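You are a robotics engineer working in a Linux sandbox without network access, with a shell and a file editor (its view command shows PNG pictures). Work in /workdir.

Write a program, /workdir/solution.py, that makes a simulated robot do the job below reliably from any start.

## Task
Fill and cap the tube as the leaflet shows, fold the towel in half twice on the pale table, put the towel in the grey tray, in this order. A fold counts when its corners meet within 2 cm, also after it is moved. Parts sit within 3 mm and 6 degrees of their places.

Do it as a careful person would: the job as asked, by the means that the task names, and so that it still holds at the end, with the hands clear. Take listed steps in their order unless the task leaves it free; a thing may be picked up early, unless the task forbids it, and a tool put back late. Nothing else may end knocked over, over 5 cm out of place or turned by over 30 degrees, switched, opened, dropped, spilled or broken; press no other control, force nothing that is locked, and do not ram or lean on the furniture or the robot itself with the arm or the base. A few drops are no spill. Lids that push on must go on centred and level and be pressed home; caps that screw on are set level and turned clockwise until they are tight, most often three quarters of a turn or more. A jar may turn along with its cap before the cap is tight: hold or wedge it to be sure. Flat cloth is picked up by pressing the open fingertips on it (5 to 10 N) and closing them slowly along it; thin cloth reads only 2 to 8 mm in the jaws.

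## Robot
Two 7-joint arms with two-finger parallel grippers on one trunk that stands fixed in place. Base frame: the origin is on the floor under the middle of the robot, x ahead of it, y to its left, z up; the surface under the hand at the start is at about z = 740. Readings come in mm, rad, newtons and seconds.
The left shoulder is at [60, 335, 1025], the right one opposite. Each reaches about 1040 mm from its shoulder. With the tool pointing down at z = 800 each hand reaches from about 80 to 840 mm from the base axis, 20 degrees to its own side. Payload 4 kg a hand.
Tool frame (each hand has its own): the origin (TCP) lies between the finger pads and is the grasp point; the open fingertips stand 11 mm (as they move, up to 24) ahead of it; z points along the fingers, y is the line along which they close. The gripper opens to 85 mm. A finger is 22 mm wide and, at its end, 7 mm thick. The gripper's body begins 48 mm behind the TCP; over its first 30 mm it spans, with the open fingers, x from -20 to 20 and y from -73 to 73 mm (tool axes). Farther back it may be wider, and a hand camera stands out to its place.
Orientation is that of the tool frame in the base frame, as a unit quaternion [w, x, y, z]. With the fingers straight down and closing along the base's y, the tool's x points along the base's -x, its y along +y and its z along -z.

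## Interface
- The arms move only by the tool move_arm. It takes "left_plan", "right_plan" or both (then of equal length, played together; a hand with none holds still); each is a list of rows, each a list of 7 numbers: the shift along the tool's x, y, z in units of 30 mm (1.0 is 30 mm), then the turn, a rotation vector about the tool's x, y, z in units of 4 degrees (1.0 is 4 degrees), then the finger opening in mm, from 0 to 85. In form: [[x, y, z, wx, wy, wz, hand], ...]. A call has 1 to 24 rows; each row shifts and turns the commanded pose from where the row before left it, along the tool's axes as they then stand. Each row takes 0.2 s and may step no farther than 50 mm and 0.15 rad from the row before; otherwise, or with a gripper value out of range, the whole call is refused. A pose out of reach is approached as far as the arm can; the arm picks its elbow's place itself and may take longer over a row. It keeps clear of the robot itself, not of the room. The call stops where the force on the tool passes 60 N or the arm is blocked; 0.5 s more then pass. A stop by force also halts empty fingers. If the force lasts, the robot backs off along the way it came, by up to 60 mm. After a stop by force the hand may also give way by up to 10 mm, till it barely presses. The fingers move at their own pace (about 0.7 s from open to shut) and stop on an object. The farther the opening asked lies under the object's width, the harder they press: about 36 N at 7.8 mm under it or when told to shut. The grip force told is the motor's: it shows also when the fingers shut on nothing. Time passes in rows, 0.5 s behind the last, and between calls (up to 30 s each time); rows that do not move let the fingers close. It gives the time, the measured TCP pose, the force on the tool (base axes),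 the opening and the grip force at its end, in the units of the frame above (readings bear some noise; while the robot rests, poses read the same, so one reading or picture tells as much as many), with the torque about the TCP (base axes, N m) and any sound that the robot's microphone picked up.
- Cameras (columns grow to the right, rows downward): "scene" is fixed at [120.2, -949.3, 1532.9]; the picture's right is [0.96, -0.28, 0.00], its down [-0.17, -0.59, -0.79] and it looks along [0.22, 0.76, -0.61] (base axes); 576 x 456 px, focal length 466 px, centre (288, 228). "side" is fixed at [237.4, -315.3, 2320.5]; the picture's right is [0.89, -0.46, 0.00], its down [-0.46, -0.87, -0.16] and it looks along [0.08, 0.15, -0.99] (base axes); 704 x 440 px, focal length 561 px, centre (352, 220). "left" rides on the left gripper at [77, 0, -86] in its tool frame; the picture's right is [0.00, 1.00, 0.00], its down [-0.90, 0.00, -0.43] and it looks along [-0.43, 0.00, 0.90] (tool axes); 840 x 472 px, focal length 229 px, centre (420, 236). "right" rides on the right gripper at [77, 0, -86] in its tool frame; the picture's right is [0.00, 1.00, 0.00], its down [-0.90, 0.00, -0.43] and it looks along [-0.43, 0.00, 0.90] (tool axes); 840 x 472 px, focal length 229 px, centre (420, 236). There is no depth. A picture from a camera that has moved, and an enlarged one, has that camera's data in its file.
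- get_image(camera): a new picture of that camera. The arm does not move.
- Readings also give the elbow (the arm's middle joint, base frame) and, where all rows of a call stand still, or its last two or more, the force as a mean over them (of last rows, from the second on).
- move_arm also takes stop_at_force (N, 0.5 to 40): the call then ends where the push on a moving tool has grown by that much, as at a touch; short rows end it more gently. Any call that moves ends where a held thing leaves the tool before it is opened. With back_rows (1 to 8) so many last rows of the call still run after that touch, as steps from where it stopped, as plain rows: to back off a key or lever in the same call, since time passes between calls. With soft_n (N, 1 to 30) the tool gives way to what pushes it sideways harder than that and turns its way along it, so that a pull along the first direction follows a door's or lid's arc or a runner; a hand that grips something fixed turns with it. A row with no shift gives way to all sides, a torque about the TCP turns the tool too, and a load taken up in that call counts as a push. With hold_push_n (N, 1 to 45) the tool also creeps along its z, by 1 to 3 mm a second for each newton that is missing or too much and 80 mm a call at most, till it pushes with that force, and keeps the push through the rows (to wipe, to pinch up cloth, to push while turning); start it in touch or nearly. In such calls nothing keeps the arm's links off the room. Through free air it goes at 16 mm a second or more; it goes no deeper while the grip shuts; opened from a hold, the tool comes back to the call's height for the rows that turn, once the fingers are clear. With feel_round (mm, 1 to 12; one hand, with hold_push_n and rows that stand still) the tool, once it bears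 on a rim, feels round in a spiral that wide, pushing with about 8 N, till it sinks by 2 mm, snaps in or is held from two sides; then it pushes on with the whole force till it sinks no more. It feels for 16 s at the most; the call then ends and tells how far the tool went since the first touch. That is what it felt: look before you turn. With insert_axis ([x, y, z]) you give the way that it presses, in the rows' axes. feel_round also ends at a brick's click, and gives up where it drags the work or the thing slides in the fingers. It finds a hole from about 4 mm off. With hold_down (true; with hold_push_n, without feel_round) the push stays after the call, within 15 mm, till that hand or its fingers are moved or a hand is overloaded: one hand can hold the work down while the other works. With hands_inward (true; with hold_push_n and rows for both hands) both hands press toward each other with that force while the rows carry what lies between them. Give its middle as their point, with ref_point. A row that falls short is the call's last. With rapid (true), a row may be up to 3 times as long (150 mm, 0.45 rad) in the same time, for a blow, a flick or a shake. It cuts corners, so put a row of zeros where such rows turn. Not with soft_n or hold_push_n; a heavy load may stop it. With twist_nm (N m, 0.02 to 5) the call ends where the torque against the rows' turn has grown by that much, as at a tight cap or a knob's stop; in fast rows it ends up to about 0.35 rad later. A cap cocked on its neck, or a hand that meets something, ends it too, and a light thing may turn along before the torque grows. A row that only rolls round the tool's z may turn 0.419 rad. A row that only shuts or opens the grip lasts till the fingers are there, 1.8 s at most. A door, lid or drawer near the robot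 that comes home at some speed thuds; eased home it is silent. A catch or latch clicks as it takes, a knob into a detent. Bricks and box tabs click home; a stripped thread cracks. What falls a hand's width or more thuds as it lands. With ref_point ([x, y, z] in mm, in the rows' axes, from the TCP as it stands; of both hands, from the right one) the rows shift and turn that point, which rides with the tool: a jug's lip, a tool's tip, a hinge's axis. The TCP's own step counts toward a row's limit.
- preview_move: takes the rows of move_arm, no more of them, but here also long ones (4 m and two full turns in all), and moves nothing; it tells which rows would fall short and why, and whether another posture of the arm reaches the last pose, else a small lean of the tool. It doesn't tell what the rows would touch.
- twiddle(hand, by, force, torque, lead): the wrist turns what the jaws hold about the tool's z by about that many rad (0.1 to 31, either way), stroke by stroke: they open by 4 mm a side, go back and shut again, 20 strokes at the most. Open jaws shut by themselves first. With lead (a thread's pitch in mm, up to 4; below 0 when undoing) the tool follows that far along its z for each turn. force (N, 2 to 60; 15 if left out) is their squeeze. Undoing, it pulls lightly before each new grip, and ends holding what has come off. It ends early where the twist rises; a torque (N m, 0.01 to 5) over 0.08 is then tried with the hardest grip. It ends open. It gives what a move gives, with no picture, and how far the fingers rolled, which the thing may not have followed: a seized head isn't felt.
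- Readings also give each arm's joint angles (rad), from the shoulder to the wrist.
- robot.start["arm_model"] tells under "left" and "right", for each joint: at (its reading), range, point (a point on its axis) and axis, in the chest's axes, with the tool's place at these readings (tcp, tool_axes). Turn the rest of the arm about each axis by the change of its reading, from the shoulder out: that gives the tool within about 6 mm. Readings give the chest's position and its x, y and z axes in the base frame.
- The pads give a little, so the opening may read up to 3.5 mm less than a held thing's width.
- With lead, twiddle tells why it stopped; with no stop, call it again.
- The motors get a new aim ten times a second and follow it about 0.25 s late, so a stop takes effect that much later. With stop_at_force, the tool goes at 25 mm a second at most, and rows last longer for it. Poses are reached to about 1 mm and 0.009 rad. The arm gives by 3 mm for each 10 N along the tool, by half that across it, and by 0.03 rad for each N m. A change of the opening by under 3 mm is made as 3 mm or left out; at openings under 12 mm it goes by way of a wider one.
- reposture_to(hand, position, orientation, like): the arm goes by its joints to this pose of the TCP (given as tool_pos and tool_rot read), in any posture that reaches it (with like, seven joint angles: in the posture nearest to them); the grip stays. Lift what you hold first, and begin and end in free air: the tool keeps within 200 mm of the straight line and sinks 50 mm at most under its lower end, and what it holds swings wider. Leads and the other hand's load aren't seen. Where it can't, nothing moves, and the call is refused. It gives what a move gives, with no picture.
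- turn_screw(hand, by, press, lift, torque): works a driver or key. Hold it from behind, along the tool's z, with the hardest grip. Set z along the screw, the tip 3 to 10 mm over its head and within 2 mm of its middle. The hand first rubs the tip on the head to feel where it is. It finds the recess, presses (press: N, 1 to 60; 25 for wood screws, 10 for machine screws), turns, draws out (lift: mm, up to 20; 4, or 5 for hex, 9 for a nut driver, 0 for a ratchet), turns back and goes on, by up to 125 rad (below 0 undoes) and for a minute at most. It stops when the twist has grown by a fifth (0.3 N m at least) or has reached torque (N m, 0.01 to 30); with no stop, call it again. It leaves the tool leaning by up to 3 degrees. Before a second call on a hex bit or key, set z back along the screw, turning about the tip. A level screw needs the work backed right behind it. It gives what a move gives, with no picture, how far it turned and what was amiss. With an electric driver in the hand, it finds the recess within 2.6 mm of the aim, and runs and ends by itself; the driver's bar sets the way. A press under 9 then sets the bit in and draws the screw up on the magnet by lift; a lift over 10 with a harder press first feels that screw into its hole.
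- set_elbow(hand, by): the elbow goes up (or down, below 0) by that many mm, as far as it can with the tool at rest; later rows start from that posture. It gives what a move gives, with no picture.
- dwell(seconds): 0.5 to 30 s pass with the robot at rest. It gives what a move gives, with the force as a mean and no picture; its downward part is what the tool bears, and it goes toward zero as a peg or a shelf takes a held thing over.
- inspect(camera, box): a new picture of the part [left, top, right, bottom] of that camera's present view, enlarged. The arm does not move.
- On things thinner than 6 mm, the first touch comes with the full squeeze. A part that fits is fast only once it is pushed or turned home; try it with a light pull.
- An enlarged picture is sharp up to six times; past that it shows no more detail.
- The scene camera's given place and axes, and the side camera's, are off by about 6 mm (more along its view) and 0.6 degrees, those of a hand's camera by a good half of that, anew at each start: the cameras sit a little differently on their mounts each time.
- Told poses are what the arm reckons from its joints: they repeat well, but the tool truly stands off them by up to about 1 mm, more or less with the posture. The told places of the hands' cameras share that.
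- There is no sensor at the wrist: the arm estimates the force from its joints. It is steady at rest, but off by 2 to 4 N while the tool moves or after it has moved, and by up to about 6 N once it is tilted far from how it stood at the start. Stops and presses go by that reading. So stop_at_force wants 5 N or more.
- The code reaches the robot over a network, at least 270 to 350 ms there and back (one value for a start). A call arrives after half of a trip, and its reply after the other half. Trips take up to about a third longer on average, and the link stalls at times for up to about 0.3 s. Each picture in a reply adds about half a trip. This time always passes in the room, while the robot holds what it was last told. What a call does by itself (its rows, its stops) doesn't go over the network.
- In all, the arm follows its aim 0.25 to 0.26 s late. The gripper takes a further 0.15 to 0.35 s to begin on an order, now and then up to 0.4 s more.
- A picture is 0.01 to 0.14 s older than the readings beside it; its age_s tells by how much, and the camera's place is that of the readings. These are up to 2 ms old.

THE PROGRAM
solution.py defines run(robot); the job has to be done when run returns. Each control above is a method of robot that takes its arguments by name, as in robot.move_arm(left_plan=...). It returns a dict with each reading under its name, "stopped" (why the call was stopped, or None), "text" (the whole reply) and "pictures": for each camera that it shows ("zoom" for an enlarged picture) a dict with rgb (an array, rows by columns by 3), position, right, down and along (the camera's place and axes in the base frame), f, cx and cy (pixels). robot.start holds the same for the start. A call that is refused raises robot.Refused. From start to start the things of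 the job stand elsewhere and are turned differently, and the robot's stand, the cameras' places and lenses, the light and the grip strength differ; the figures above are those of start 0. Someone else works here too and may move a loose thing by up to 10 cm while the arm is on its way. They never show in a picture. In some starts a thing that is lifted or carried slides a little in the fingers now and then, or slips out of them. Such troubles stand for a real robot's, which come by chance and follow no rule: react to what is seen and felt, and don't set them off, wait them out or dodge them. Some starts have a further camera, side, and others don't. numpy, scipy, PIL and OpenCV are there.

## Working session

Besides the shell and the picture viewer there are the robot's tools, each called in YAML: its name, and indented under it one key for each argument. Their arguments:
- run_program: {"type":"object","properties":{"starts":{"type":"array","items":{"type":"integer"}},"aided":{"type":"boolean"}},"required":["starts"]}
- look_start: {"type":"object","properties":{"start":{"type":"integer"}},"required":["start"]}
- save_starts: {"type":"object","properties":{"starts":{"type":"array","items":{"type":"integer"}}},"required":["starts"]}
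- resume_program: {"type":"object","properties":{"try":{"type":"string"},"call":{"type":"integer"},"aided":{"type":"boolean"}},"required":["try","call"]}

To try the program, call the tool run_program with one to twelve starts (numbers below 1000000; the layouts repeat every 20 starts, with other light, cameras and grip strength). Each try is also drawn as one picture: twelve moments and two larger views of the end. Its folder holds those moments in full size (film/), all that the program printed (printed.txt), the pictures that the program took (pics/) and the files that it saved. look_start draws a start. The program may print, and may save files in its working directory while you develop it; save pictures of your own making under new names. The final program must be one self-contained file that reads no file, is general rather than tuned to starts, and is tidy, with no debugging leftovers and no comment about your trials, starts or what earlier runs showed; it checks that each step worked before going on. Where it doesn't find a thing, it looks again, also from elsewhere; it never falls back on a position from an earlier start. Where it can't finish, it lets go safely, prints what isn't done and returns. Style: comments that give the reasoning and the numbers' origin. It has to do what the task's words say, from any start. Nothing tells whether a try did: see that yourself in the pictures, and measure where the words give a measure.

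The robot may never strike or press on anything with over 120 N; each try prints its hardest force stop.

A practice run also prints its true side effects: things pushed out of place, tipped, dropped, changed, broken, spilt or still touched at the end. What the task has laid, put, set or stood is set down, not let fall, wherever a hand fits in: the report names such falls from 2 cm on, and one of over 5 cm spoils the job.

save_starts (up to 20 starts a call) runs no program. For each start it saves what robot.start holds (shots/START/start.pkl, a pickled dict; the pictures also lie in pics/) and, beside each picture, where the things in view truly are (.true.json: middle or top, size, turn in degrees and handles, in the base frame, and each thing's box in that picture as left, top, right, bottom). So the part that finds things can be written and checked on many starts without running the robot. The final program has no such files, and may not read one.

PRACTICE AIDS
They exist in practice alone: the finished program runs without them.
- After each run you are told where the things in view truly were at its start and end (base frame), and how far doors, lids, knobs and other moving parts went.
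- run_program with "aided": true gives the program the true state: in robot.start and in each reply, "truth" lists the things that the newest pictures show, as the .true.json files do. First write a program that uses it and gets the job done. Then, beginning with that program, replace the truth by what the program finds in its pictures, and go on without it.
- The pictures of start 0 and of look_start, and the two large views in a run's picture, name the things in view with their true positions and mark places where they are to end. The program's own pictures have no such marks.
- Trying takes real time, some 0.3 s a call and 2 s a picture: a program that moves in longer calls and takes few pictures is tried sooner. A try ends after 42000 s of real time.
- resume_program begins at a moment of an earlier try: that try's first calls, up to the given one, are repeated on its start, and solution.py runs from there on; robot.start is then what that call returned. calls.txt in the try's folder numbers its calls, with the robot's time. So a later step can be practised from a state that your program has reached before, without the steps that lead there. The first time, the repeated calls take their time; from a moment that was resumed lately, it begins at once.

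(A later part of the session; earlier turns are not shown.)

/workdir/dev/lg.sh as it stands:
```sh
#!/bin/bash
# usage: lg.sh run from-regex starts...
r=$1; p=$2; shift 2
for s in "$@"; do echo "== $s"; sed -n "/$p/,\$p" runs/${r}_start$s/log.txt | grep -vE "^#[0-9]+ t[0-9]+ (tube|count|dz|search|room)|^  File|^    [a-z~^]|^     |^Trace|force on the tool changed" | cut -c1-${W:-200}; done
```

run_program:
  starts: [0,1,2,3,6,7,8,14,17,18]
  aided: true

```text
start 0: the program ran to its end; ended at 331 s after 135 calls; force stops 0; side effects: none; picture: runs/018_start0/film.png
truly, at the start (base frame, mm): clear tube middle [503.0, 201.0, 837.0], turned -99.0 degrees; practice shuttle middle [294.0, 255.0, 790.0], turned 95.0 degrees; practice shuttle middle [372.0, 285.0, 790.0], turned -165.0 degrees; practice shuttle middle [462.0, 306.0, 790.0], turned -138.0 degrees; practice shuttle middle [403.0, 163.0, 790.0], turned 95.0 degrees; pull cap middle [299.0, 153.0, 761.0], turned 95.0 degrees; towel middle [338.0, -124.0, 761.0], its own corners [[247.0, -118.0, 743.0], [323.0, -68.0, 743.0], [306.0, -39.0, 774.0], [440.0, -260.0, 754.0]], 25% lying open; pale table top [615.0, -125.0, 740.0], turned -90.0 degrees; grey tray top [419.0, -487.0, 744.0], turned 91.0 degrees; shuttle board middle [398.0, 213.0, 746.0], turned -85.0 degrees; tube leaflet middle [743.0, -179.0, 873.0], turned -89.0 degrees
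truly, at the end (base frame, mm): clear tube middle [503.0, 201.0, 837.0], turned -99.0 degrees; practice shuttle middle [294.0, 255.0, 790.0], turned 95.0 degrees; practice shuttle middle [372.0, 285.0, 790.0], turned -165.0 degrees; practice shuttle middle [462.0, 306.0, 790.0], turned -138.0 degrees; practice shuttle middle [403.0, 163.0, 790.0], turned 95.0 degrees; pull cap middle [299.0, 156.0, 761.0], turned 95.0 degrees; towel middle [267.0, -346.0, 766.0], its own corners [[346.0, -390.0, 773.0], [317.0, -418.0, 747.0], [340.0, -169.0, 743.0], [198.0, -351.0, 776.0]], 29% lying open; pale table top [615.0, -125.0, 740.0], turned -90.0 degrees; grey tray top [419.0, -488.0, 744.0], turned 92.0 degrees; grey tray middle [419.0, -488.0, 755.0], turned -88.0 degrees

start 1: the program ran to its end; ended at 457 s after 187 calls; force stops 0; side effects: none; picture: runs/018_start1/film.png
truly, at the start (base frame, mm): clear tube middle [470.0, 105.0, 835.0], turned -22.0 degrees; practice shuttle middle [287.0, 327.0, 790.0], turned -119.0 degrees; practice shuttle middle [401.0, 281.0, 790.0], turned 83.0 degrees; practice shuttle middle [497.0, 331.0, 787.0], turned -146.0 degrees; practice shuttle middle [388.0, 180.0, 790.0], turned 83.0 degrees; pull cap middle [285.0, 192.0, 761.0], turned 83.0 degrees; towel middle [370.0, -163.0, 762.0], its own corners [[273.0, -147.0, 744.0], [350.0, -103.0, 744.0], [354.0, -79.0, 764.0], [448.0, -313.0, 751.0]], 27% lying open; pale table top [615.0, -125.0, 740.0], turned -90.0 degrees; grey tray top [384.0, -503.0, 744.0], turned 90.0 degrees; shuttle board middle [394.0, 230.0, 746.0], turned -97.0 degrees
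truly, at the end (base frame, mm): clear tube middle [481.0, 168.0, 837.0], turned -23.0 degrees; practice shuttle middle [287.0, 327.0, 790.0], turned -119.0 degrees; practice shuttle middle [401.0, 281.0, 790.0], turned 83.0 degrees; practice shuttle middle [497.0, 331.0, 787.0], turned -146.0 degrees; practice shuttle middle [388.0, 180.0, 790.0], turned 83.0 degrees; pull cap middle [285.0, 192.0, 761.0], turned 83.0 degrees; towel middle [304.0, -207.0, 750.0], its own corners [[370.0, -26.0, 753.0], [320.0, -26.0, 743.0], [432.0, -387.0, 743.0], [286.0, -399.0, 790.0]], 53% lying open; pale table top [615.0, -125.0, 740.0], turned -90.0 degrees; grey tray top [384.0, -503.0, 744.0], turned 90.0 degrees; grey tray middle [384.0, -503.0, 755.0], turned -90.0 degrees; shuttle board middle [394.0, 230.0, 746.0], turned -97.0 degrees

start 2: the program ran to its end; ended at 274 s after 108 calls; force stops 0; side effects: none; picture: runs/018_start2/film.png
truly, at the start (base frame, mm): clear tube middle [493.0, 159.0, 837.0], turned -95.0 degrees; practice shuttle middle [299.0, 277.0, 790.0], turned 85.0 degrees; practice shuttle middle [392.0, 299.0, 790.0], turned 143.0 degrees; practice shuttle middle [498.0, 261.0, 790.0], turned 85.0 degrees; practice shuttle middle [390.0, 167.0, 790.0], turned 85.0 degrees; pull cap middle [293.0, 115.0, 759.0], turned -92.0 degrees; towel middle [391.0, -144.0, 762.0], its own corners [[302.0, -143.0, 743.0], [372.0, -91.0, 744.0], [358.0, -55.0, 769.0], [507.0, -269.0, 758.0]], 26% lying open; pale table top [615.0, -125.0, 740.0], turned -90.0 degrees; grey tray top [400.0, -482.0, 744.0], turned 91.0 degrees; shuttle board middle [394.0, 217.0, 746.0], turned -95.0 degrees; grey tray middle [400.0, -482.0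, 755.0], turned -89.0 degrees
truly, at the end (base frame, mm): clear tube middle [493.0, 159.0, 837.0], turned -95.0 degrees; practice shuttle middle [299.0, 277.0, 790.0], turned 85.0 degrees; practice shuttle middle [392.0, 299.0, 790.0], turned 143.0 degrees; practice shuttle middle [498.0, 261.0, 790.0], turned 85.0 degrees; practice shuttle middle [390.0, 167.0, 790.0], turned 85.0 degrees; pull cap middle [293.0, 115.0, 759.0], turned -92.0 degrees; towel middle [435.0, -223.0, 755.0], its own corners [[506.0, -252.0, 743.0], [454.0, -432.0, 747.0], [449.0, -106.0, 743.0], [446.0, 3.0, 743.0]], 38% lying open; pale table top [615.0, -125.0, 740.0], turned -90.0 degrees; grey tray top [400.0, -482.0, 744.0], turned 91.0 degrees; grey tray middle [400.0, -482.0, 755.0], turned -89.0 degrees; shuttle board middle [394.0, 217.0, 746.0], turned -95.0 degrees; tube leaflet middle [751.0, -83.0, 873.0], turned -108.0 degrees

start 3: the program ran to its end; ended at 312 s after 125 calls; force stops 1, the hardest at 60 N; side effects: none; picture: runs/018_start3/film.png
truly, at the start (base frame, mm): clear tube middle [545.0, 127.0, 837.0], turned -50.0 degrees; practice shuttle middle [357.0, 282.0, 790.0], turned 83.0 degrees; practice shuttle middle [486.0, 328.0, 787.0], turned -88.0 degrees; practice shuttle middle [556.0, 256.0, 790.0], turned 83.0 degrees; practice shuttle middle [443.0, 168.0, 790.0], turned 83.0 degrees; pull cap middle [340.0, 181.0, 761.0], turned 83.0 degrees; towel middle [452.0, -79.0, 762.0], its own corners [[365.0, -63.0, 743.0], [446.0, -25.0, 744.0], [437.0, 15.0, 770.0], [530.0, -229.0, 764.0]], 26% lying open; pale table top [665.0, -125.0, 740.0], turned -90.0 degrees; grey tray top [427.0, -510.0, 744.0], turned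 88.0 degrees; shuttle board middle [450.0, 217.0, 746.0], turned -97.0 degrees
truly, at the end (base frame, mm): clear tube middle [545.0, 127.0, 837.0], turned -50.0 degrees; practice shuttle middle [357.0, 282.0, 790.0], turned 83.0 degrees; practice shuttle middle [486.0, 328.0, 787.0], turned -88.0 degrees; practice shuttle middle [556.0, 256.0, 790.0], turned 83.0 degrees; practice shuttle middle [443.0, 168.0, 790.0], turned 83.0 degrees; pull cap middle [340.0, 181.0, 761.0], turned 83.0 degrees; towel middle [376.0, -404.0, 762.0], its own corners [[522.0, -525.0, 771.0], [387.0, -440.0, 760.0], [312.0, -277.0, 743.0], [366.0, -254.0, 765.0]], 33% lying open; pale table top [665.0, -125.0, 740.0], turned -90.0 degrees; grey tray top [427.0, -510.0, 744.0], turned 88.0 degrees; grey tray middle [427.0, -510.0, 755.0], turned -92.0 degrees

start 6: the program ran to its end; ended at 373 s after 140 calls; force stops 0; side effects: none; picture: runs/018_start6/film.png
truly, at the start (base frame, mm): clear tube middle [522.0, 144.0, 837.0], turned -93.0 degrees; practice shuttle middle [317.0, 314.0, 788.0], turned 152.0 degrees; practice shuttle middle [423.0, 250.0, 790.0], turned 87.0 degrees; practice shuttle middle [532.0, 276.0, 790.0], turned 66.0 degrees; practice shuttle middle [404.0, 134.0, 790.0], turned 173.0 degrees; pull cap middle [315.0, 195.0, 761.0], turned 5.0 degrees; towel middle [463.0, -125.0, 760.0], its own corners [[371.0, -124.0, 743.0], [436.0, -69.0, 744.0], [433.0, -36.0, 748.0], [591.0, -231.0, 748.0]], 27% lying open; pale table top [615.0, -125.0, 740.0], turned -90.0 degrees; grey tray top [380.0, -477.0, 744.0], turned 91.0 degrees; shuttle board middle [421.0, 198.0, 746.0], turned -93.0 degrees; grey tray middle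 [380.0, -477.0, 755.0], turned -89.0 degrees; tube leaflet middle [780.0, -74.0, 873.0], turned -107.0 degrees
truly, at the end (base frame, mm): clear tube middle [522.0, 144.0, 837.0], turned -93.0 degrees; practice shuttle middle [317.0, 314.0, 788.0], turned 152.0 degrees; practice shuttle middle [423.0, 250.0, 790.0], turned 87.0 degrees; practice shuttle middle [532.0, 276.0, 790.0], turned 66.0 degrees; practice shuttle middle [404.0, 134.0, 790.0], turned 173.0 degrees; pull cap middle [315.0, 195.0, 761.0], turned 5.0 degrees; towel middle [382.0, -178.0, 755.0], its own corners [[305.0, -12.0, 764.0], [417.0, -35.0, 743.0], [487.0, -266.0, 743.0], [385.0, -302.0, 743.0]], 34% lying open; pale table top [615.0, -125.0, 740.0], turned -90.0 degrees; grey tray top [380.0, -478.0, 744.0], turned 91.0 degrees; shuttle board middle [421.0, 198.0, 746.0], turned -93.0 degrees; tube leaflet middle [780.0, -74.0, 873.0], turned -107.0 degrees

start 7: the program ran to its end; ended at 312 s after 126 calls; force stops 1, the hardest at 72 N; side effects: none; picture: runs/018_start7/film.png
truly, at the start (base frame, mm): clear tube middle [546.0, 216.0, 837.0], turned -94.0 degrees; practice shuttle middle [338.0, 304.0, 790.0], turned 64.0 degrees; practice shuttle middle [450.0, 326.0, 790.0], turned 86.0 degrees; practice shuttle middle [567.0, 379.0, 787.0], turned -90.0 degrees; practice shuttle middle [443.0, 224.0, 790.0], turned 86.0 degrees; pull cap middle [340.0, 172.0, 760.0], turned 28.0 degrees; towel middle [477.0, -116.0, 760.0], its own corners [[382.0, -133.0, 743.0], [436.0, -62.0, 743.0], [434.0, -35.0, 759.0], [619.0, -211.0, 752.0]], 27% lying open; pale table top [665.0, -75.0, 740.0], turned -90.0 degrees; grey tray top [473.0,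 -445.0, 744.0], turned 91.0 degrees; shuttle board middle [446.0, 274.0, 746.0], turned -94.0 degrees
truly, at the end (base frame, mm): clear tube middle [546.0, 216.0, 837.0], turned -94.0 degrees; practice shuttle middle [338.0, 304.0, 790.0], turned 64.0 degrees; practice shuttle middle [450.0, 326.0, 790.0], turned 86.0 degrees; practice shuttle middle [567.0, 379.0, 787.0], turned -90.0 degrees; practice shuttle middle [443.0, 224.0, 790.0], turned 86.0 degrees; pull cap middle [340.0, 172.0, 760.0], turned 28.0 degrees; towel middle [377.0, -337.0, 762.0], its own corners [[471.0, -401.0, 755.0], [373.0, -345.0, 789.0], [448.0, -162.0, 761.0], [299.0, -166.0, 743.0]], 34% lying open; pale table top [665.0, -75.0, 740.0], turned -90.0 degrees; grey tray top [473.0, -445.0, 744.0], turned 91.0 degrees; grey tray middle [473.0, -445.0, 755.0], turned -89.0 degrees

start 8: the program ran to its end; ended at 278 s after 115 calls; force stops 0; side effects: none; picture: runs/018_start8/film.png
truly, at the start (base frame, mm): clear tube middle [563.0, 223.0, 837.0], turned -89.0 degrees; practice shuttle middle [357.0, 321.0, 790.0], turned 91.0 degrees; practice shuttle middle [457.0, 323.0, 790.0], turned 91.0 degrees; practice shuttle middle [556.0, 364.0, 790.0], turned 9.0 degrees; practice shuttle middle [464.0, 182.0, 790.0], turned 164.0 degrees; pull cap middle [355.0, 219.0, 761.0], turned 91.0 degrees; towel middle [429.0, -22.0, 761.0], its own corners [[334.0, -24.0, 743.0], [400.0, 33.0, 744.0], [399.0, 66.0, 747.0], [550.0, -137.0, 758.0]], 27% lying open; pale table top [665.0, -75.0, 740.0], turned -90.0 degrees; grey tray top [424.0, -439.0, 744.0], turned 94.0 degrees; shuttle board middle [458.0, 271.0, 746.0], turned -89.0 degrees;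 tube leaflet middle [774.0, -102.0, 873.0], turned -103.0 degrees
truly, at the end (base frame, mm): clear tube middle [563.0, 223.0, 837.0], turned -89.0 degrees; practice shuttle middle [357.0, 321.0, 790.0], turned 91.0 degrees; practice shuttle middle [457.0, 323.0, 790.0], turned 91.0 degrees; practice shuttle middle [556.0, 364.0, 790.0], turned 9.0 degrees; practice shuttle middle [464.0, 182.0, 790.0], turned 164.0 degrees; pull cap middle [355.0, 219.0, 761.0], turned 91.0 degrees; towel middle [467.0, -386.0, 764.0], its own corners [[490.0, -497.0, 747.0], [544.0, -397.0, 747.0], [502.0, -245.0, 743.0], [476.0, -309.0, 760.0]], 29% lying open; pale table top [665.0, -75.0, 740.0], turned -90.0 degrees; grey tray top [424.0, -440.0, 744.0], turned 93.0 degrees; grey tray middle [424.0, -440.0, 755.0], turned -87.0 degrees; shuttle board middle [458.0, 271.0, 746.0], turned -89.0 degrees; tube leaflet middle [774.0, -102.0, 873.0], turned -103.0 degrees; red t-shirt middle [717.0, -644.0, 772.0], its own corners (two of the hem, then the upper outer ends) [[796.0, -640.0, 741.0], [724.0, -648.0, 741.0], [668.0, -546.0, 741.0], [772.0, -721.0, 741.0]], the middle of its top edge [633.0, -622.0, 745.0], 21% lying open

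start 14: the program ran to its end; ended at 142 s after 69 calls; force stops 1, the hardest at 82 N; side effects: none; picture: runs/018_start14/film.png
truly, at the start (base frame, mm): clear tube middle [449.0, 117.0, 835.0], turned 77.0 degrees; practice shuttle middle [269.0, 289.0, 790.0], turned 89.0 degrees; practice shuttle middle [356.0, 329.0, 790.0], turned 60.0 degrees; practice shuttle middle [465.0, 318.0, 790.0], turned -156.0 degrees; practice shuttle middle [359.0, 235.0, 790.0], turned -160.0 degrees; pull cap middle [264.0, 187.0, 761.0], turned 89.0 degrees; towel middle [480.0, -132.0, 762.0], its own corners [[391.0, -133.0, 743.0], [465.0, -79.0, 743.0], [443.0, -48.0, 774.0], [597.0, -256.0, 751.0]], 25% lying open; pale table top [615.0, -125.0, 740.0], turned -90.0 degrees; grey tray top [387.0, -486.0, 744.0], turned 90.0 degrees; shuttle board middle [368.0, 235.0, 746.0], turned -91.0 degrees; tube leaflet middle [684.0, -75.0, 873.0], turned -79.0 degrees
truly, at the end (base frame, mm): clear tube middle [449.0, 182.0, 837.0], turned 77.0 degrees; practice shuttle middle [269.0, 289.0, 790.0], turned 89.0 degrees; practice shuttle middle [356.0, 329.0, 790.0], turned 60.0 degrees; practice shuttle middle [465.0, 318.0, 790.0], turned -156.0 degrees; practice shuttle middle [359.0, 235.0, 790.0], turned -160.0 degrees; pull cap middle [264.0, 187.0, 761.0], turned 89.0 degrees; towel middle [318.0, -368.0, 772.0], its own corners [[317.0, -413.0, 757.0], [359.0, -339.0, 765.0], [374.0, -248.0, 744.0], [283.0, -219.0, 743.0]], 28% lying open; pale table top [615.0, -125.0, 740.0], turned -90.0 degrees; grey tray top [387.0, -486.0, 744.0], turned 90.0 degrees; grey tray middle [387.0, -486.0, 755.0], turned -90.0 degrees; tube leaflet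 middle [684.0, -75.0, 873.0], turned -79.0 degrees

start 17: the program ran to its end; ended at 300 s after 127 calls; force stops 1, the hardest at 68 N; side effects: none; picture: runs/018_start17/film.png
truly, at the start (base frame, mm): clear tube middle [552.0, 242.0, 837.0], turned -93.0 degrees; practice shuttle middle [365.0, 363.0, 790.0], turned 137.0 degrees; practice shuttle middle [453.0, 349.0, 790.0], turned 87.0 degrees; practice shuttle middle [552.0, 385.0, 790.0], turned -152.0 degrees; practice shuttle middle [448.0, 247.0, 790.0], turned 87.0 degrees; pull cap middle [339.0, 235.0, 761.0], turned -32.0 degrees; towel middle [487.0, -25.0, 762.0], its own corners [[391.0, -44.0, 743.0], [440.0, 29.0, 743.0], [443.0, 53.0, 753.0], [626.0, -115.0, 750.0]], 27% lying open; pale table top [665.0, -25.0, 740.0], turned -90.0 degrees; grey tray top [451.0, -383.0, 744.0], turned 96.0 degrees; shuttle board middle [451.0, 297.0, 746.0], turned -93.0 degrees; grey tray middle [451.0, -383.0, 755.0], turned -84.0 degrees
truly, at the end (base frame, mm): clear tube middle [552.0, 242.0, 837.0], turned -93.0 degrees; practice shuttle middle [365.0, 363.0, 790.0], turned 137.0 degrees; practice shuttle middle [453.0, 349.0, 790.0], turned 87.0 degrees; practice shuttle middle [552.0, 385.0, 790.0], turned -152.0 degrees; practice shuttle middle [448.0, 247.0, 790.0], turned 87.0 degrees; pull cap middle [339.0, 235.0, 761.0], turned -32.0 degrees; towel middle [376.0, -313.0, 762.0], its own corners [[500.0, -354.0, 747.0], [464.0, -342.0, 768.0], [438.0, -185.0, 743.0], [297.0, -194.0, 743.0]], 33% lying open; pale table top [665.0, -25.0, 740.0], turned -90.0 degrees; grey tray top [451.0, -383.0, 744.0], turned 96.0 degrees; grey tray middle [451.0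, -383.0, 755.0], turned -84.0 degrees

start 18: the program ran to its end; ended at 328 s after 141 calls; force stops 0; side effects: none; picture: runs/018_start18/film.png
truly, at the start (base frame, mm): clear tube middle [522.0, 161.0, 837.0], turned -90.0 degrees; practice shuttle middle [318.0, 263.0, 790.0], turned 90.0 degrees; practice shuttle middle [419.0, 300.0, 790.0], turned 54.0 degrees; practice shuttle middle [531.0, 282.0, 790.0], turned -88.0 degrees; practice shuttle middle [428.0, 141.0, 790.0], turned -61.0 degrees; pull cap middle [314.0, 161.0, 761.0], turned 90.0 degrees; towel middle [389.0, -69.0, 762.0], its own corners [[306.0, -56.0, 743.0], [373.0, -11.0, 743.0], [371.0, 20.0, 767.0], [490.0, -209.0, 751.0]], 26% lying open; pale table top [615.0, -125.0, 740.0], turned -90.0 degrees; grey tray top [401.0, -498.0, 744.0], turned 88.0 degrees; shuttle board middle [418.0, 211.0, 746.0], turned -90.0 degrees; tube leaflet middle [725.0, -63.0, 873.0], turned -80.0 degrees
truly, at the end (base frame, mm): clear tube middle [522.0, 161.0, 837.0], turned -90.0 degrees; practice shuttle middle [318.0, 263.0, 790.0], turned 90.0 degrees; practice shuttle middle [419.0, 300.0, 790.0], turned 54.0 degrees; practice shuttle middle [531.0, 282.0, 790.0], turned -88.0 degrees; practice shuttle middle [428.0, 141.0, 790.0], turned -61.0 degrees; pull cap middle [314.0, 161.0, 761.0], turned 90.0 degrees; towel middle [442.0, -430.0, 778.0], its own corners [[402.0, -619.0, 790.0], [510.0, -402.0, 772.0], [407.0, -455.0, 807.0], [454.0, -372.0, 811.0]], 22% lying open; pale table top [615.0, -125.0, 740.0], turned -90.0 degrees; grey tray top [401.0, -499.0, 744.0], turned 88.0 degrees; grey tray middle [401.0, -499.0, 755.0], turned -92.0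 degrees; shuttle board middle [418.0, 211.0, 746.0], turned -90.0 degrees; tube leaflet middle [725.0, -63.0, 873.0], turned -80.0 degrees; red t-shirt middle [667.0, -694.0, 772.0], its own corners (two of the hem, then the upper outer ends) [[746.0, -690.0, 741.0], [674.0, -698.0, 741.0], [618.0, -596.0, 741.0], [722.0, -771.0, 741.0]], the middle of its top edge [583.0, -672.0, 745.0], 21% lying open
```

```bash
cd /workdir; W=175 dev/lg.sh 018 'MODE' 0 1 2 3 6 | grep -vE ' tip | corner |mount|@pinched (left|right) \||out of reach.*row 1$' | sed 's/^#\([0-9]*\) t[0-9]*/\1/'
```

```text
== 0
0 MODE {'away': 1, 'drop': 14, 'lean': 20, 'mid': 45, 'scoop': 15} [np.int64(450), np.int64(410), np.int64(370)]
21 lane 555 75.9 [ 648. -110.] [1. 0.]
42 @diagonal 450 | 531,-8,156 538,18,326 624,-297,133 545,-408,345
47 @flaps <491,-288 a89 r260/211 C> <399,-10 a92 r99/67 C> | 402,-8,3 273,32,8 493,-289,0 303,-409,69
54 @diagonal 410 | 567,25,166 544,27,334 673,-280,149 544,-366,347
59 @flaps <524,-274 a92 r318/305 C> <427,22 a94 r87/74 C> | 429,25,3 304,45,8 526,-276,0 304,-368,70
66 @diagonal 370 | 630,5,212 544,27,326 683,-256,151 545,-328,347
71 @flaps <529,-254 a93 r264/240 C> <426,53 a93 r103/72 C> | 428,56,3 337,69,6 531,-255,0 304,-327,71
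78 @diagonal 450 | 536,13,200 550,34,311 645,-289,142 547,-407,348
83 @flaps <496,-277 a90 r441/199 C> | 357,9,2 311,8,19 498,-278,0 305,-409,71
90 @diagonal 410 | 557,38,237 560,28,336 688,-271,164 544,-369,350
95 @flaps <515,-262 a90 r372/256 C> <383,39 a140 r8/71> | 384,43,3 334,78,0 517,-264,0 304,-366,73
102 @diagonal 370 | 621,37,263 563,59,285 682,-250,155 545,-328,351
105 @AMISS no flap lay open | 416,65,4 353,80,0 524,-243,0 303,-327,73
127 @diagonal 450 | 587,-347,268 548,-363,304 568,-113,161 541,73,326
   #129 left hand out of reach, approached as far as the arm can: row 1 (row 1: the arm can't take that pose from this posture; short by 0.0 mm and 0.052 rad)
132 @flaps | 336,-379,35 286,-397,34 340,-169,0 200,-351,36
   #133 left hand out of reach, approached as far as the arm can: row 8 (row 8: the arm would meet the other arm; short by 19.0 mm and 0.017 rad)
133 @SHORT None | 336,-379,35 286,-397,34 340,-169,0 200,-351,36 | l 214,-281,263 w70.0 r 299,-412,41 w10.4
133 @AMISS a pose was out of reach | 336,-379,35 286,-397,34 340,-169,0 200,-351,36
== 1
0 MODE {'away': 0, 'drop': 14, 'lean': 20, 'mid': 60, 'scoop': 15} [np.int64(410), np.int64(370), np.int64(450)]
41 lane 551.4 45.8 [ 645. -110.] [1.  0.3]
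61 @diagonal 410 | 537,-38,101 539,0,326 463,-195,213 541,-408,326
66 @flaps <453,-45 a90 r162/220 C> | 458,-43,2 276,4,28 209,-186,0 291,-408,53
75 @diagonal 370 | 548,9,161 538,-5,337 477,-189,176 541,-369,327
80 @flaps <445,1 a95 r205/297 C> | 449,4,2 309,43,5 334,-189,0 291,-367,52
90 @pinched left right | 436,6,0 326,41,6 349,-193,-1 319,-390,4 | l 430,-13,0 w4.3 r 381,-212,6 w6.4
93 @long 205.6 | 442,11,438 378,2,208 430,-205,303 437,-302,276
100 @sheet <478,8 a87 r172/85 C> <285,7 a64 r117/200> | 285,14,18 419,18,3 379,-191,0 411,-303,0
100 @AMISS the short hem did not come to lie open | 285,14,18 419,18,3 379,-191,0 411,-303,0
122 @diagonal 410 | 612,5,238 550,1,273 582,-369,172 543,-374,335
127 @flaps <428,-376 a94 r229/147 C> <410,11 a94 r164/93 C> | 412,15,2 309,6,2 430,-373,0 296,-375,58
134 @diagonal 370 | 617,22,249 552,20,293 582,-348,174 542,-336,335
139 @flaps <426,-351 a91 r135/129 C> <418,34 a96 r117/126 C> | 420,39,1 315,36,2 429,-351,0 296,-336,57
146 @diagonal 450 | 601,-5,256 559,-15,320 625,-377,188 543,-414,335
151 @flaps <431,-385 a94 r260/71 C> | 378,-21,5 299,3,3 434,-384,0 298,-416,56
158 @diagonal 410 | 616,3,273 564,-11,273 615,-358,179 543,-373,333
163 @flaps <432,-364 a93 r305/143 C> <390,17 a102 r162/71 C> | 396,18,8 318,-6,0 434,-363,0 297,-375,58
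170 @diagonal 370 | 606,32,260 556,-1,264 599,-344,178 542,-335,335
175 @flaps <429,-349 a96 r181/201 C> <399,44 a96 r149/78 C> | 402,45,3 323,6,1 431,-351,0 296,-336,58
182 @diagonal 450 | 602,-4,257 557,-28,291 628,-370,191 544,-415,335
185 @AMISS no flap lay open | 370,-26,10 320,-26,0 432,-387,0 297,-417,55
== 2
0 MODE {'away': 0, 'drop': 14, 'lean': 0, 'mid': 60, 'scoop': 15} [np.int64(370), np.int64(450), np.int64(410)]
22 lane 550.9 35.2 [ 644. -110.] [ 1.  -0.3]
42 @diagonal 370 | 545,-29,96 548,45,312 628,-288,122 541,-364,348
47 @flaps <502,-287 a89 r216/247 C> <455,-39 a90 r143/79 C> | 459,-40,2 266,75,0 505,-289,0 300,-364,70
54 @diagonal 450 | 649,-70,191 539,55,337 680,-307,174 542,-443,349
59 @flaps <500,-302 a90 r194/239 C> <455,-61 a91 r218/116 C> | 457,-61,3 247,68,21 503,-304,0 300,-444,72
83 @diagonal 370 | 579,-223,239 555,-329,334 472,-51,248 546,-6,271
88 @flaps <386,-249 a86 r94/180 C> | 387,-251,0 305,-334,51 200,-56,0 296,-3,1
95 @diagonal 450 | 565,-304,229 555,-408,335 542,-115,194 538,10,322
100 @flaps | 375,-341,0 308,-416,48 380,-175,0 325,-132,0
   #106 stops so far: 1 / stopped in row 15 (right hand): the arm was blocked; the commanded pose is now the measured one
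106 @SHORT stopped in row 15 (right hand): the arm was blocked; the commanded pose is now the measured one | 464,-167,164 443,-295,266 449,-101,0 392,-18,88 | l 415,-12,
106 @AMISS stopped in row 15 (right hand): the arm was blocked; the commanded pose is now the measured one | 464,-167,164 443,-295,266 449,-101,0 392,-18,88
   #107 stops so far: 1
   #108 stops so far: 1
== 3
0 MODE {'away': 1, 'drop': 14, 'lean': 0, 'mid': 45, 'scoop': 0} [np.int64(450), np.int64(410), np.int64(370)]
21 lane 555 1.5 [ 740. -110.] [ 1.  -0.1]
41 @diagonal 450 | 550,-1,339 507,-54,197 603,-422,94 545,-460,338
46 @flaps <536,-420 a86 r411/151 C> | 212,-37,-68 360,-41,0 532,-406,14 298,-461,63
53 @diagonal 410 | 495,25,307 511,-63,174 606,-404,94 545,-420,338
58 @flaps <513,-411 a89 r370/247 C> | 234,23,0 363,-33,2 511,-402,6 299,-420,62
65 @diagonal 370 | 547,3,318 525,-26,187 640,-403,106 546,-380,338
70 @flaps <528,-414 a93 r341/195 C> <396,16 a116 r91/102> | 254,31,11 398,-18,0 526,-405,11 299,-380,63
79 @diagonal 450 | 546,2,335 529,-33,175 603,-450,94 546,-457,339
84 @flaps <535,-454 a74 r396/176 C> <412,-13 a107 r90/123 C> | 242,-22,0 408,-36,0 527,-438,18 299,-462,61
91 @diagonal 410 | 545,3,345 515,-29,105 609,-444,96 546,-419,337
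96 @flaps <536,-461 a83 r433/258 C> <448,5 a107 r161/123 C> | 276,14,12 442,-18,0 527,-425,41 300,-422,62
   #100 stopped in row 3 (left hand): the held thing left the tool; the commanded pose is now the measured one
104 @diagonal 370 | 548,8,337 515,-56,134 624,-407,103 545,-380,340
107 @AMISS no flap lay open | 275,35,4 417,-54,0 524,-406,12 299,-380,63
   #123 stops so far: 1, the hardest at 60 N / stopped in row 8 (right hand): the force on the tool passed its limit at 60 N (the readings are from after the stop) (hand on th
123 @SHORT stopped in row 8 (right hand): the force on the tool passed its limit at 60 N (the readings are from after the stop) (hand on the other arm); the commanded po
123 @AMISS stopped in row 8 (right hand): the force on the tool passed its limit at 60 N (the readings are from after the stop) (hand on the other arm); the commanded po
   #124 stops so far: 1, the hardest at 60 N
   #125 stops so far: 1, the hardest at 60 N
== 6
0 MODE {'away': 0, 'drop': 14, 'lean': 0, 'mid': 60, 'scoop': 0} [np.int64(410), np.int64(370), np.int64(450)]
22 lane 555 18.4 [ 673. -110.] [ 1.  -0.3]
42 @diagonal 410 | 512,-75,100 541,-4,300 528,-226,214 545,-438,332
47 @flaps <437,-89 a90 r81/101 C> | 436,-88,3 299,10,0 297,-216,21 296,-438,56
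54 @diagonal 370 | 612,-19,256 553,3,305 522,-212,165 546,-399,331
59 @flaps <425,2 a95 r79/222 C> | 425,4,4 303,47,0 367,-210,0 297,-398,56
69 @pinched left right | 414,7,0 298,55,4 365,-207,0 296,-371,30 | l 408,-11,0 w4.0 r 345,-202,12 w6.5
72 @long 203.7 | 446,-18,437 385,-56,205 444,-262,287 469,-301,274
79 @sheet <457,-15 a90 r190/90 C> <274,-29 a89 r312/182 C> | 276,-27,11 375,-50,0 404,-259,0 447,-296,1
79 @AMISS the short hem did not come to lie open | 276,-27,11 375,-50,0 404,-259,0 447,-296,1
101 @diagonal 410 | 620,-118,119 546,21,333 506,-228,163 546,-403,320
106 @flaps <487,-112 a91 r274/381 C> | 487,-112,2 266,18,22 353,-222,0 293,-405,44
113 @diagonal 370 | 619,-89,118 546,13,347 522,-218,148 544,-365,321
118 @flaps <491,-85 a91 r270/258 C> | 491,-84,2 269,25,28 397,-216,0 291,-365,46
128 @pinched left right | 481,-81,-1 290,24,23 401,-218,0 309,-370,21 | l 474,-95,0 w4.0 r 382,-279,8 w4.0
131 @long 207.1 | 447,-21,438 394,-30,198 474,-253,251 415,-294,303
138 @sheet <486,-19 a84 r218/93 C> <296,-14 a62 r138/8> | 305,-12,21 417,-35,0 487,-266,0 385,-302,0
138 @AMISS the short hem did not come to lie open | 305,-12,21 417,-35,0 487,-266,0 385,-302,0
```

```bash
cd /workdir && W=150 dev/lg.sh 018 'MODE' 7 8 14 17 18 | grep -E '==|@flaps|@long|@sheet|AMISS|@pinched left right|@hang|@FOLD|@down|@landed' | sed 's/^#\([0-9]*\) t[0-9]*/\1/'; python - <<'E'
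import cv2,numpy as np
fs=['0/047_left','0/059_left','0/071_left','1/066_left','1/080_left','1/100_right','2/047_left','3/046_left','6/047_left','6/059_left','6/079_right','6/138_right']
ims=[]
for f in fs:
    s,n=f.split('/'); im=cv2.imread(f'runs/018_start{s}/{n}.png')[20:340,220:720].copy(); cv2.putText(im,f,(5,18),0,0.6,(255,0,255),2); ims.append(im)
cv2.imwrite('/tmp/m.png',np.vstack([np.hstack(ims[i:i+3]) for i in range(0,12,3)]))
E
```

```text
== 7
48 @flaps <491,-322 a100 r235/231 C> | 232,107,-1 389,59,6 476,-300,0 296,-319,55
62 @flaps <501,-366 a86 r461/109 C> <425,76 a127 r126/73> | 290,-18,6 430,42,0 502,-336,35 297,-404,53
74 @flaps <486,-286 a91 r407/211 C> | 353,60,16 343,59,0 489,-288,0 296,-358,56
86 @flaps <518,-272 a91 r306/283 C> | 374,99,14 325,25,0 521,-274,0 297,-318,56
98 @flaps <484,-307 a91 r399/173 C> | 356,37,11 330,44,2 487,-309,0 297,-397,56
108 @AMISS no flap lay open | 380,70,18 361,36,0 521,-291,0 297,-357,57
124 @AMISS stopped in row 10 (right hand): the force on the tool passed its limit at 72 N (the readings are from after the stop) (hand on the ot
== 8
48 @flaps <404,-108 a28 r95/101> <423,48 a92 r101/192 C> | 366,37,0 275,102,6 400,-130,42 302,-300,71
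60 @flaps <441,-18 a92 r131/173 C> | 444,-16,3 309,109,0 297,-153,15 305,-379,70
70 @pinched left right | 431,-12,2 332,101,0 309,-163,11 320,-367,44 | l 424,-25,0 w4.8 r 347,-195,12 w6.4
73 @long 188.6 | 444,58,438 391,18,201 440,-135,329 468,-206,282
80 @sheet <442,30 a118 r135/129> <285,60 a56 r97/109> | 311,70,22 422,16,0 484,-166,0 455,-199,0
80 @AMISS the short hem did not come to lie open | 311,70,22 422,16,0 484,-166,0 455,-199,0
107 @flaps <425,-327 a98 r353/95 C> | 301,-285,59 434,-325,9 336,73,0 343,18,0
113 @AMISS stopped in row 11 (left hand): the held thing left the tool; the commanded pose is now the measured one | 482,-360,294 519,-380,148 5
== 14
51 @AMISS a tip of the towel could not be taken | 324,-265,0 326,-81,0 356,-236,95 338,-394,258
67 @AMISS stopped in row 15 (right hand): the force on the tool passed its limit at 82 N (the readings are from after the stop) (hand on the oth
== 17
48 @flaps <437,-333 a174 r8/227> <513,-298 a86 r342/82 C> | 293,31,8 380,105,0 511,-303,4 296,-397,54
60 @flaps <512,-294 a86 r438/173 C> <405,129 a90 r118/150 C> | 330,75,12 407,130,0 507,-269,37 299,-352,55
72 @flaps <529,-289 a86 r359/270 C> | 326,97,9 349,41,8 523,-268,32 297,-312,56
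84 @flaps <400,-324 a27 r62/111> <498,-305 a77 r419/156 C> | 368,-7,5 355,76,0 499,-300,17 297,-395,55
96 @flaps <426,-295 a126 r117/191> <399,61 a94 r110/76 C> | 336,53,0 274,117,0 439,-261,0 296,-351,58
106 @AMISS no flap lay open | 354,76,0 262,124,9 474,-244,0 297,-311,57
125 @AMISS stopped in row 17 (right hand): the force on the tool passed its limit at 68 N (the readings are from after the stop) (hand on the ot
== 18
46 @flaps <497,-334 a89 r360/292 C> <392,17 a89 r126/75 C> | 308,-21,12 392,20,0 498,-336,1 298,-418,58
58 @flaps <503,-316 a90 r204/113 C> | 324,7,28 335,-1,5 503,-319,1 297,-377,60
70 @flaps <469,-362 a92 r380/116 C> | 316,-44,28 321,-56,3 469,-364,1 299,-458,57
80 @pinched left right | 334,-42,11 330,-53,-1 486,-355,1 268,-439,25 | l 360,-28,5 w13.3 r 419,-227,0 w4.3
83 @long 208.9 | 439,42,184 455,-25,382 477,-315,353 397,-231,155
92 @sheet <570,-7 a127 r147/223> <286,50 a89 r320/197 C> | 286,47,0 494,-22,0 530,-272,0 270,-324,0
92 @AMISS the short hem did not come to lie open | 286,47,0 494,-22,0 530,-272,0 270,-324,0
119 @flaps | 301,-376,68 235,-227,6 255,-37,0 233,-44,0
131 @flaps <506,-344 a92 r283/252 C> | 304,-333,67 506,-345,5 277,31,0 234,14,0
139 @AMISS stopped in row 10 (left hand): the held thing left the tool; the commanded pose is now the measured one | 408,-430,189 511,-405,28 41
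```

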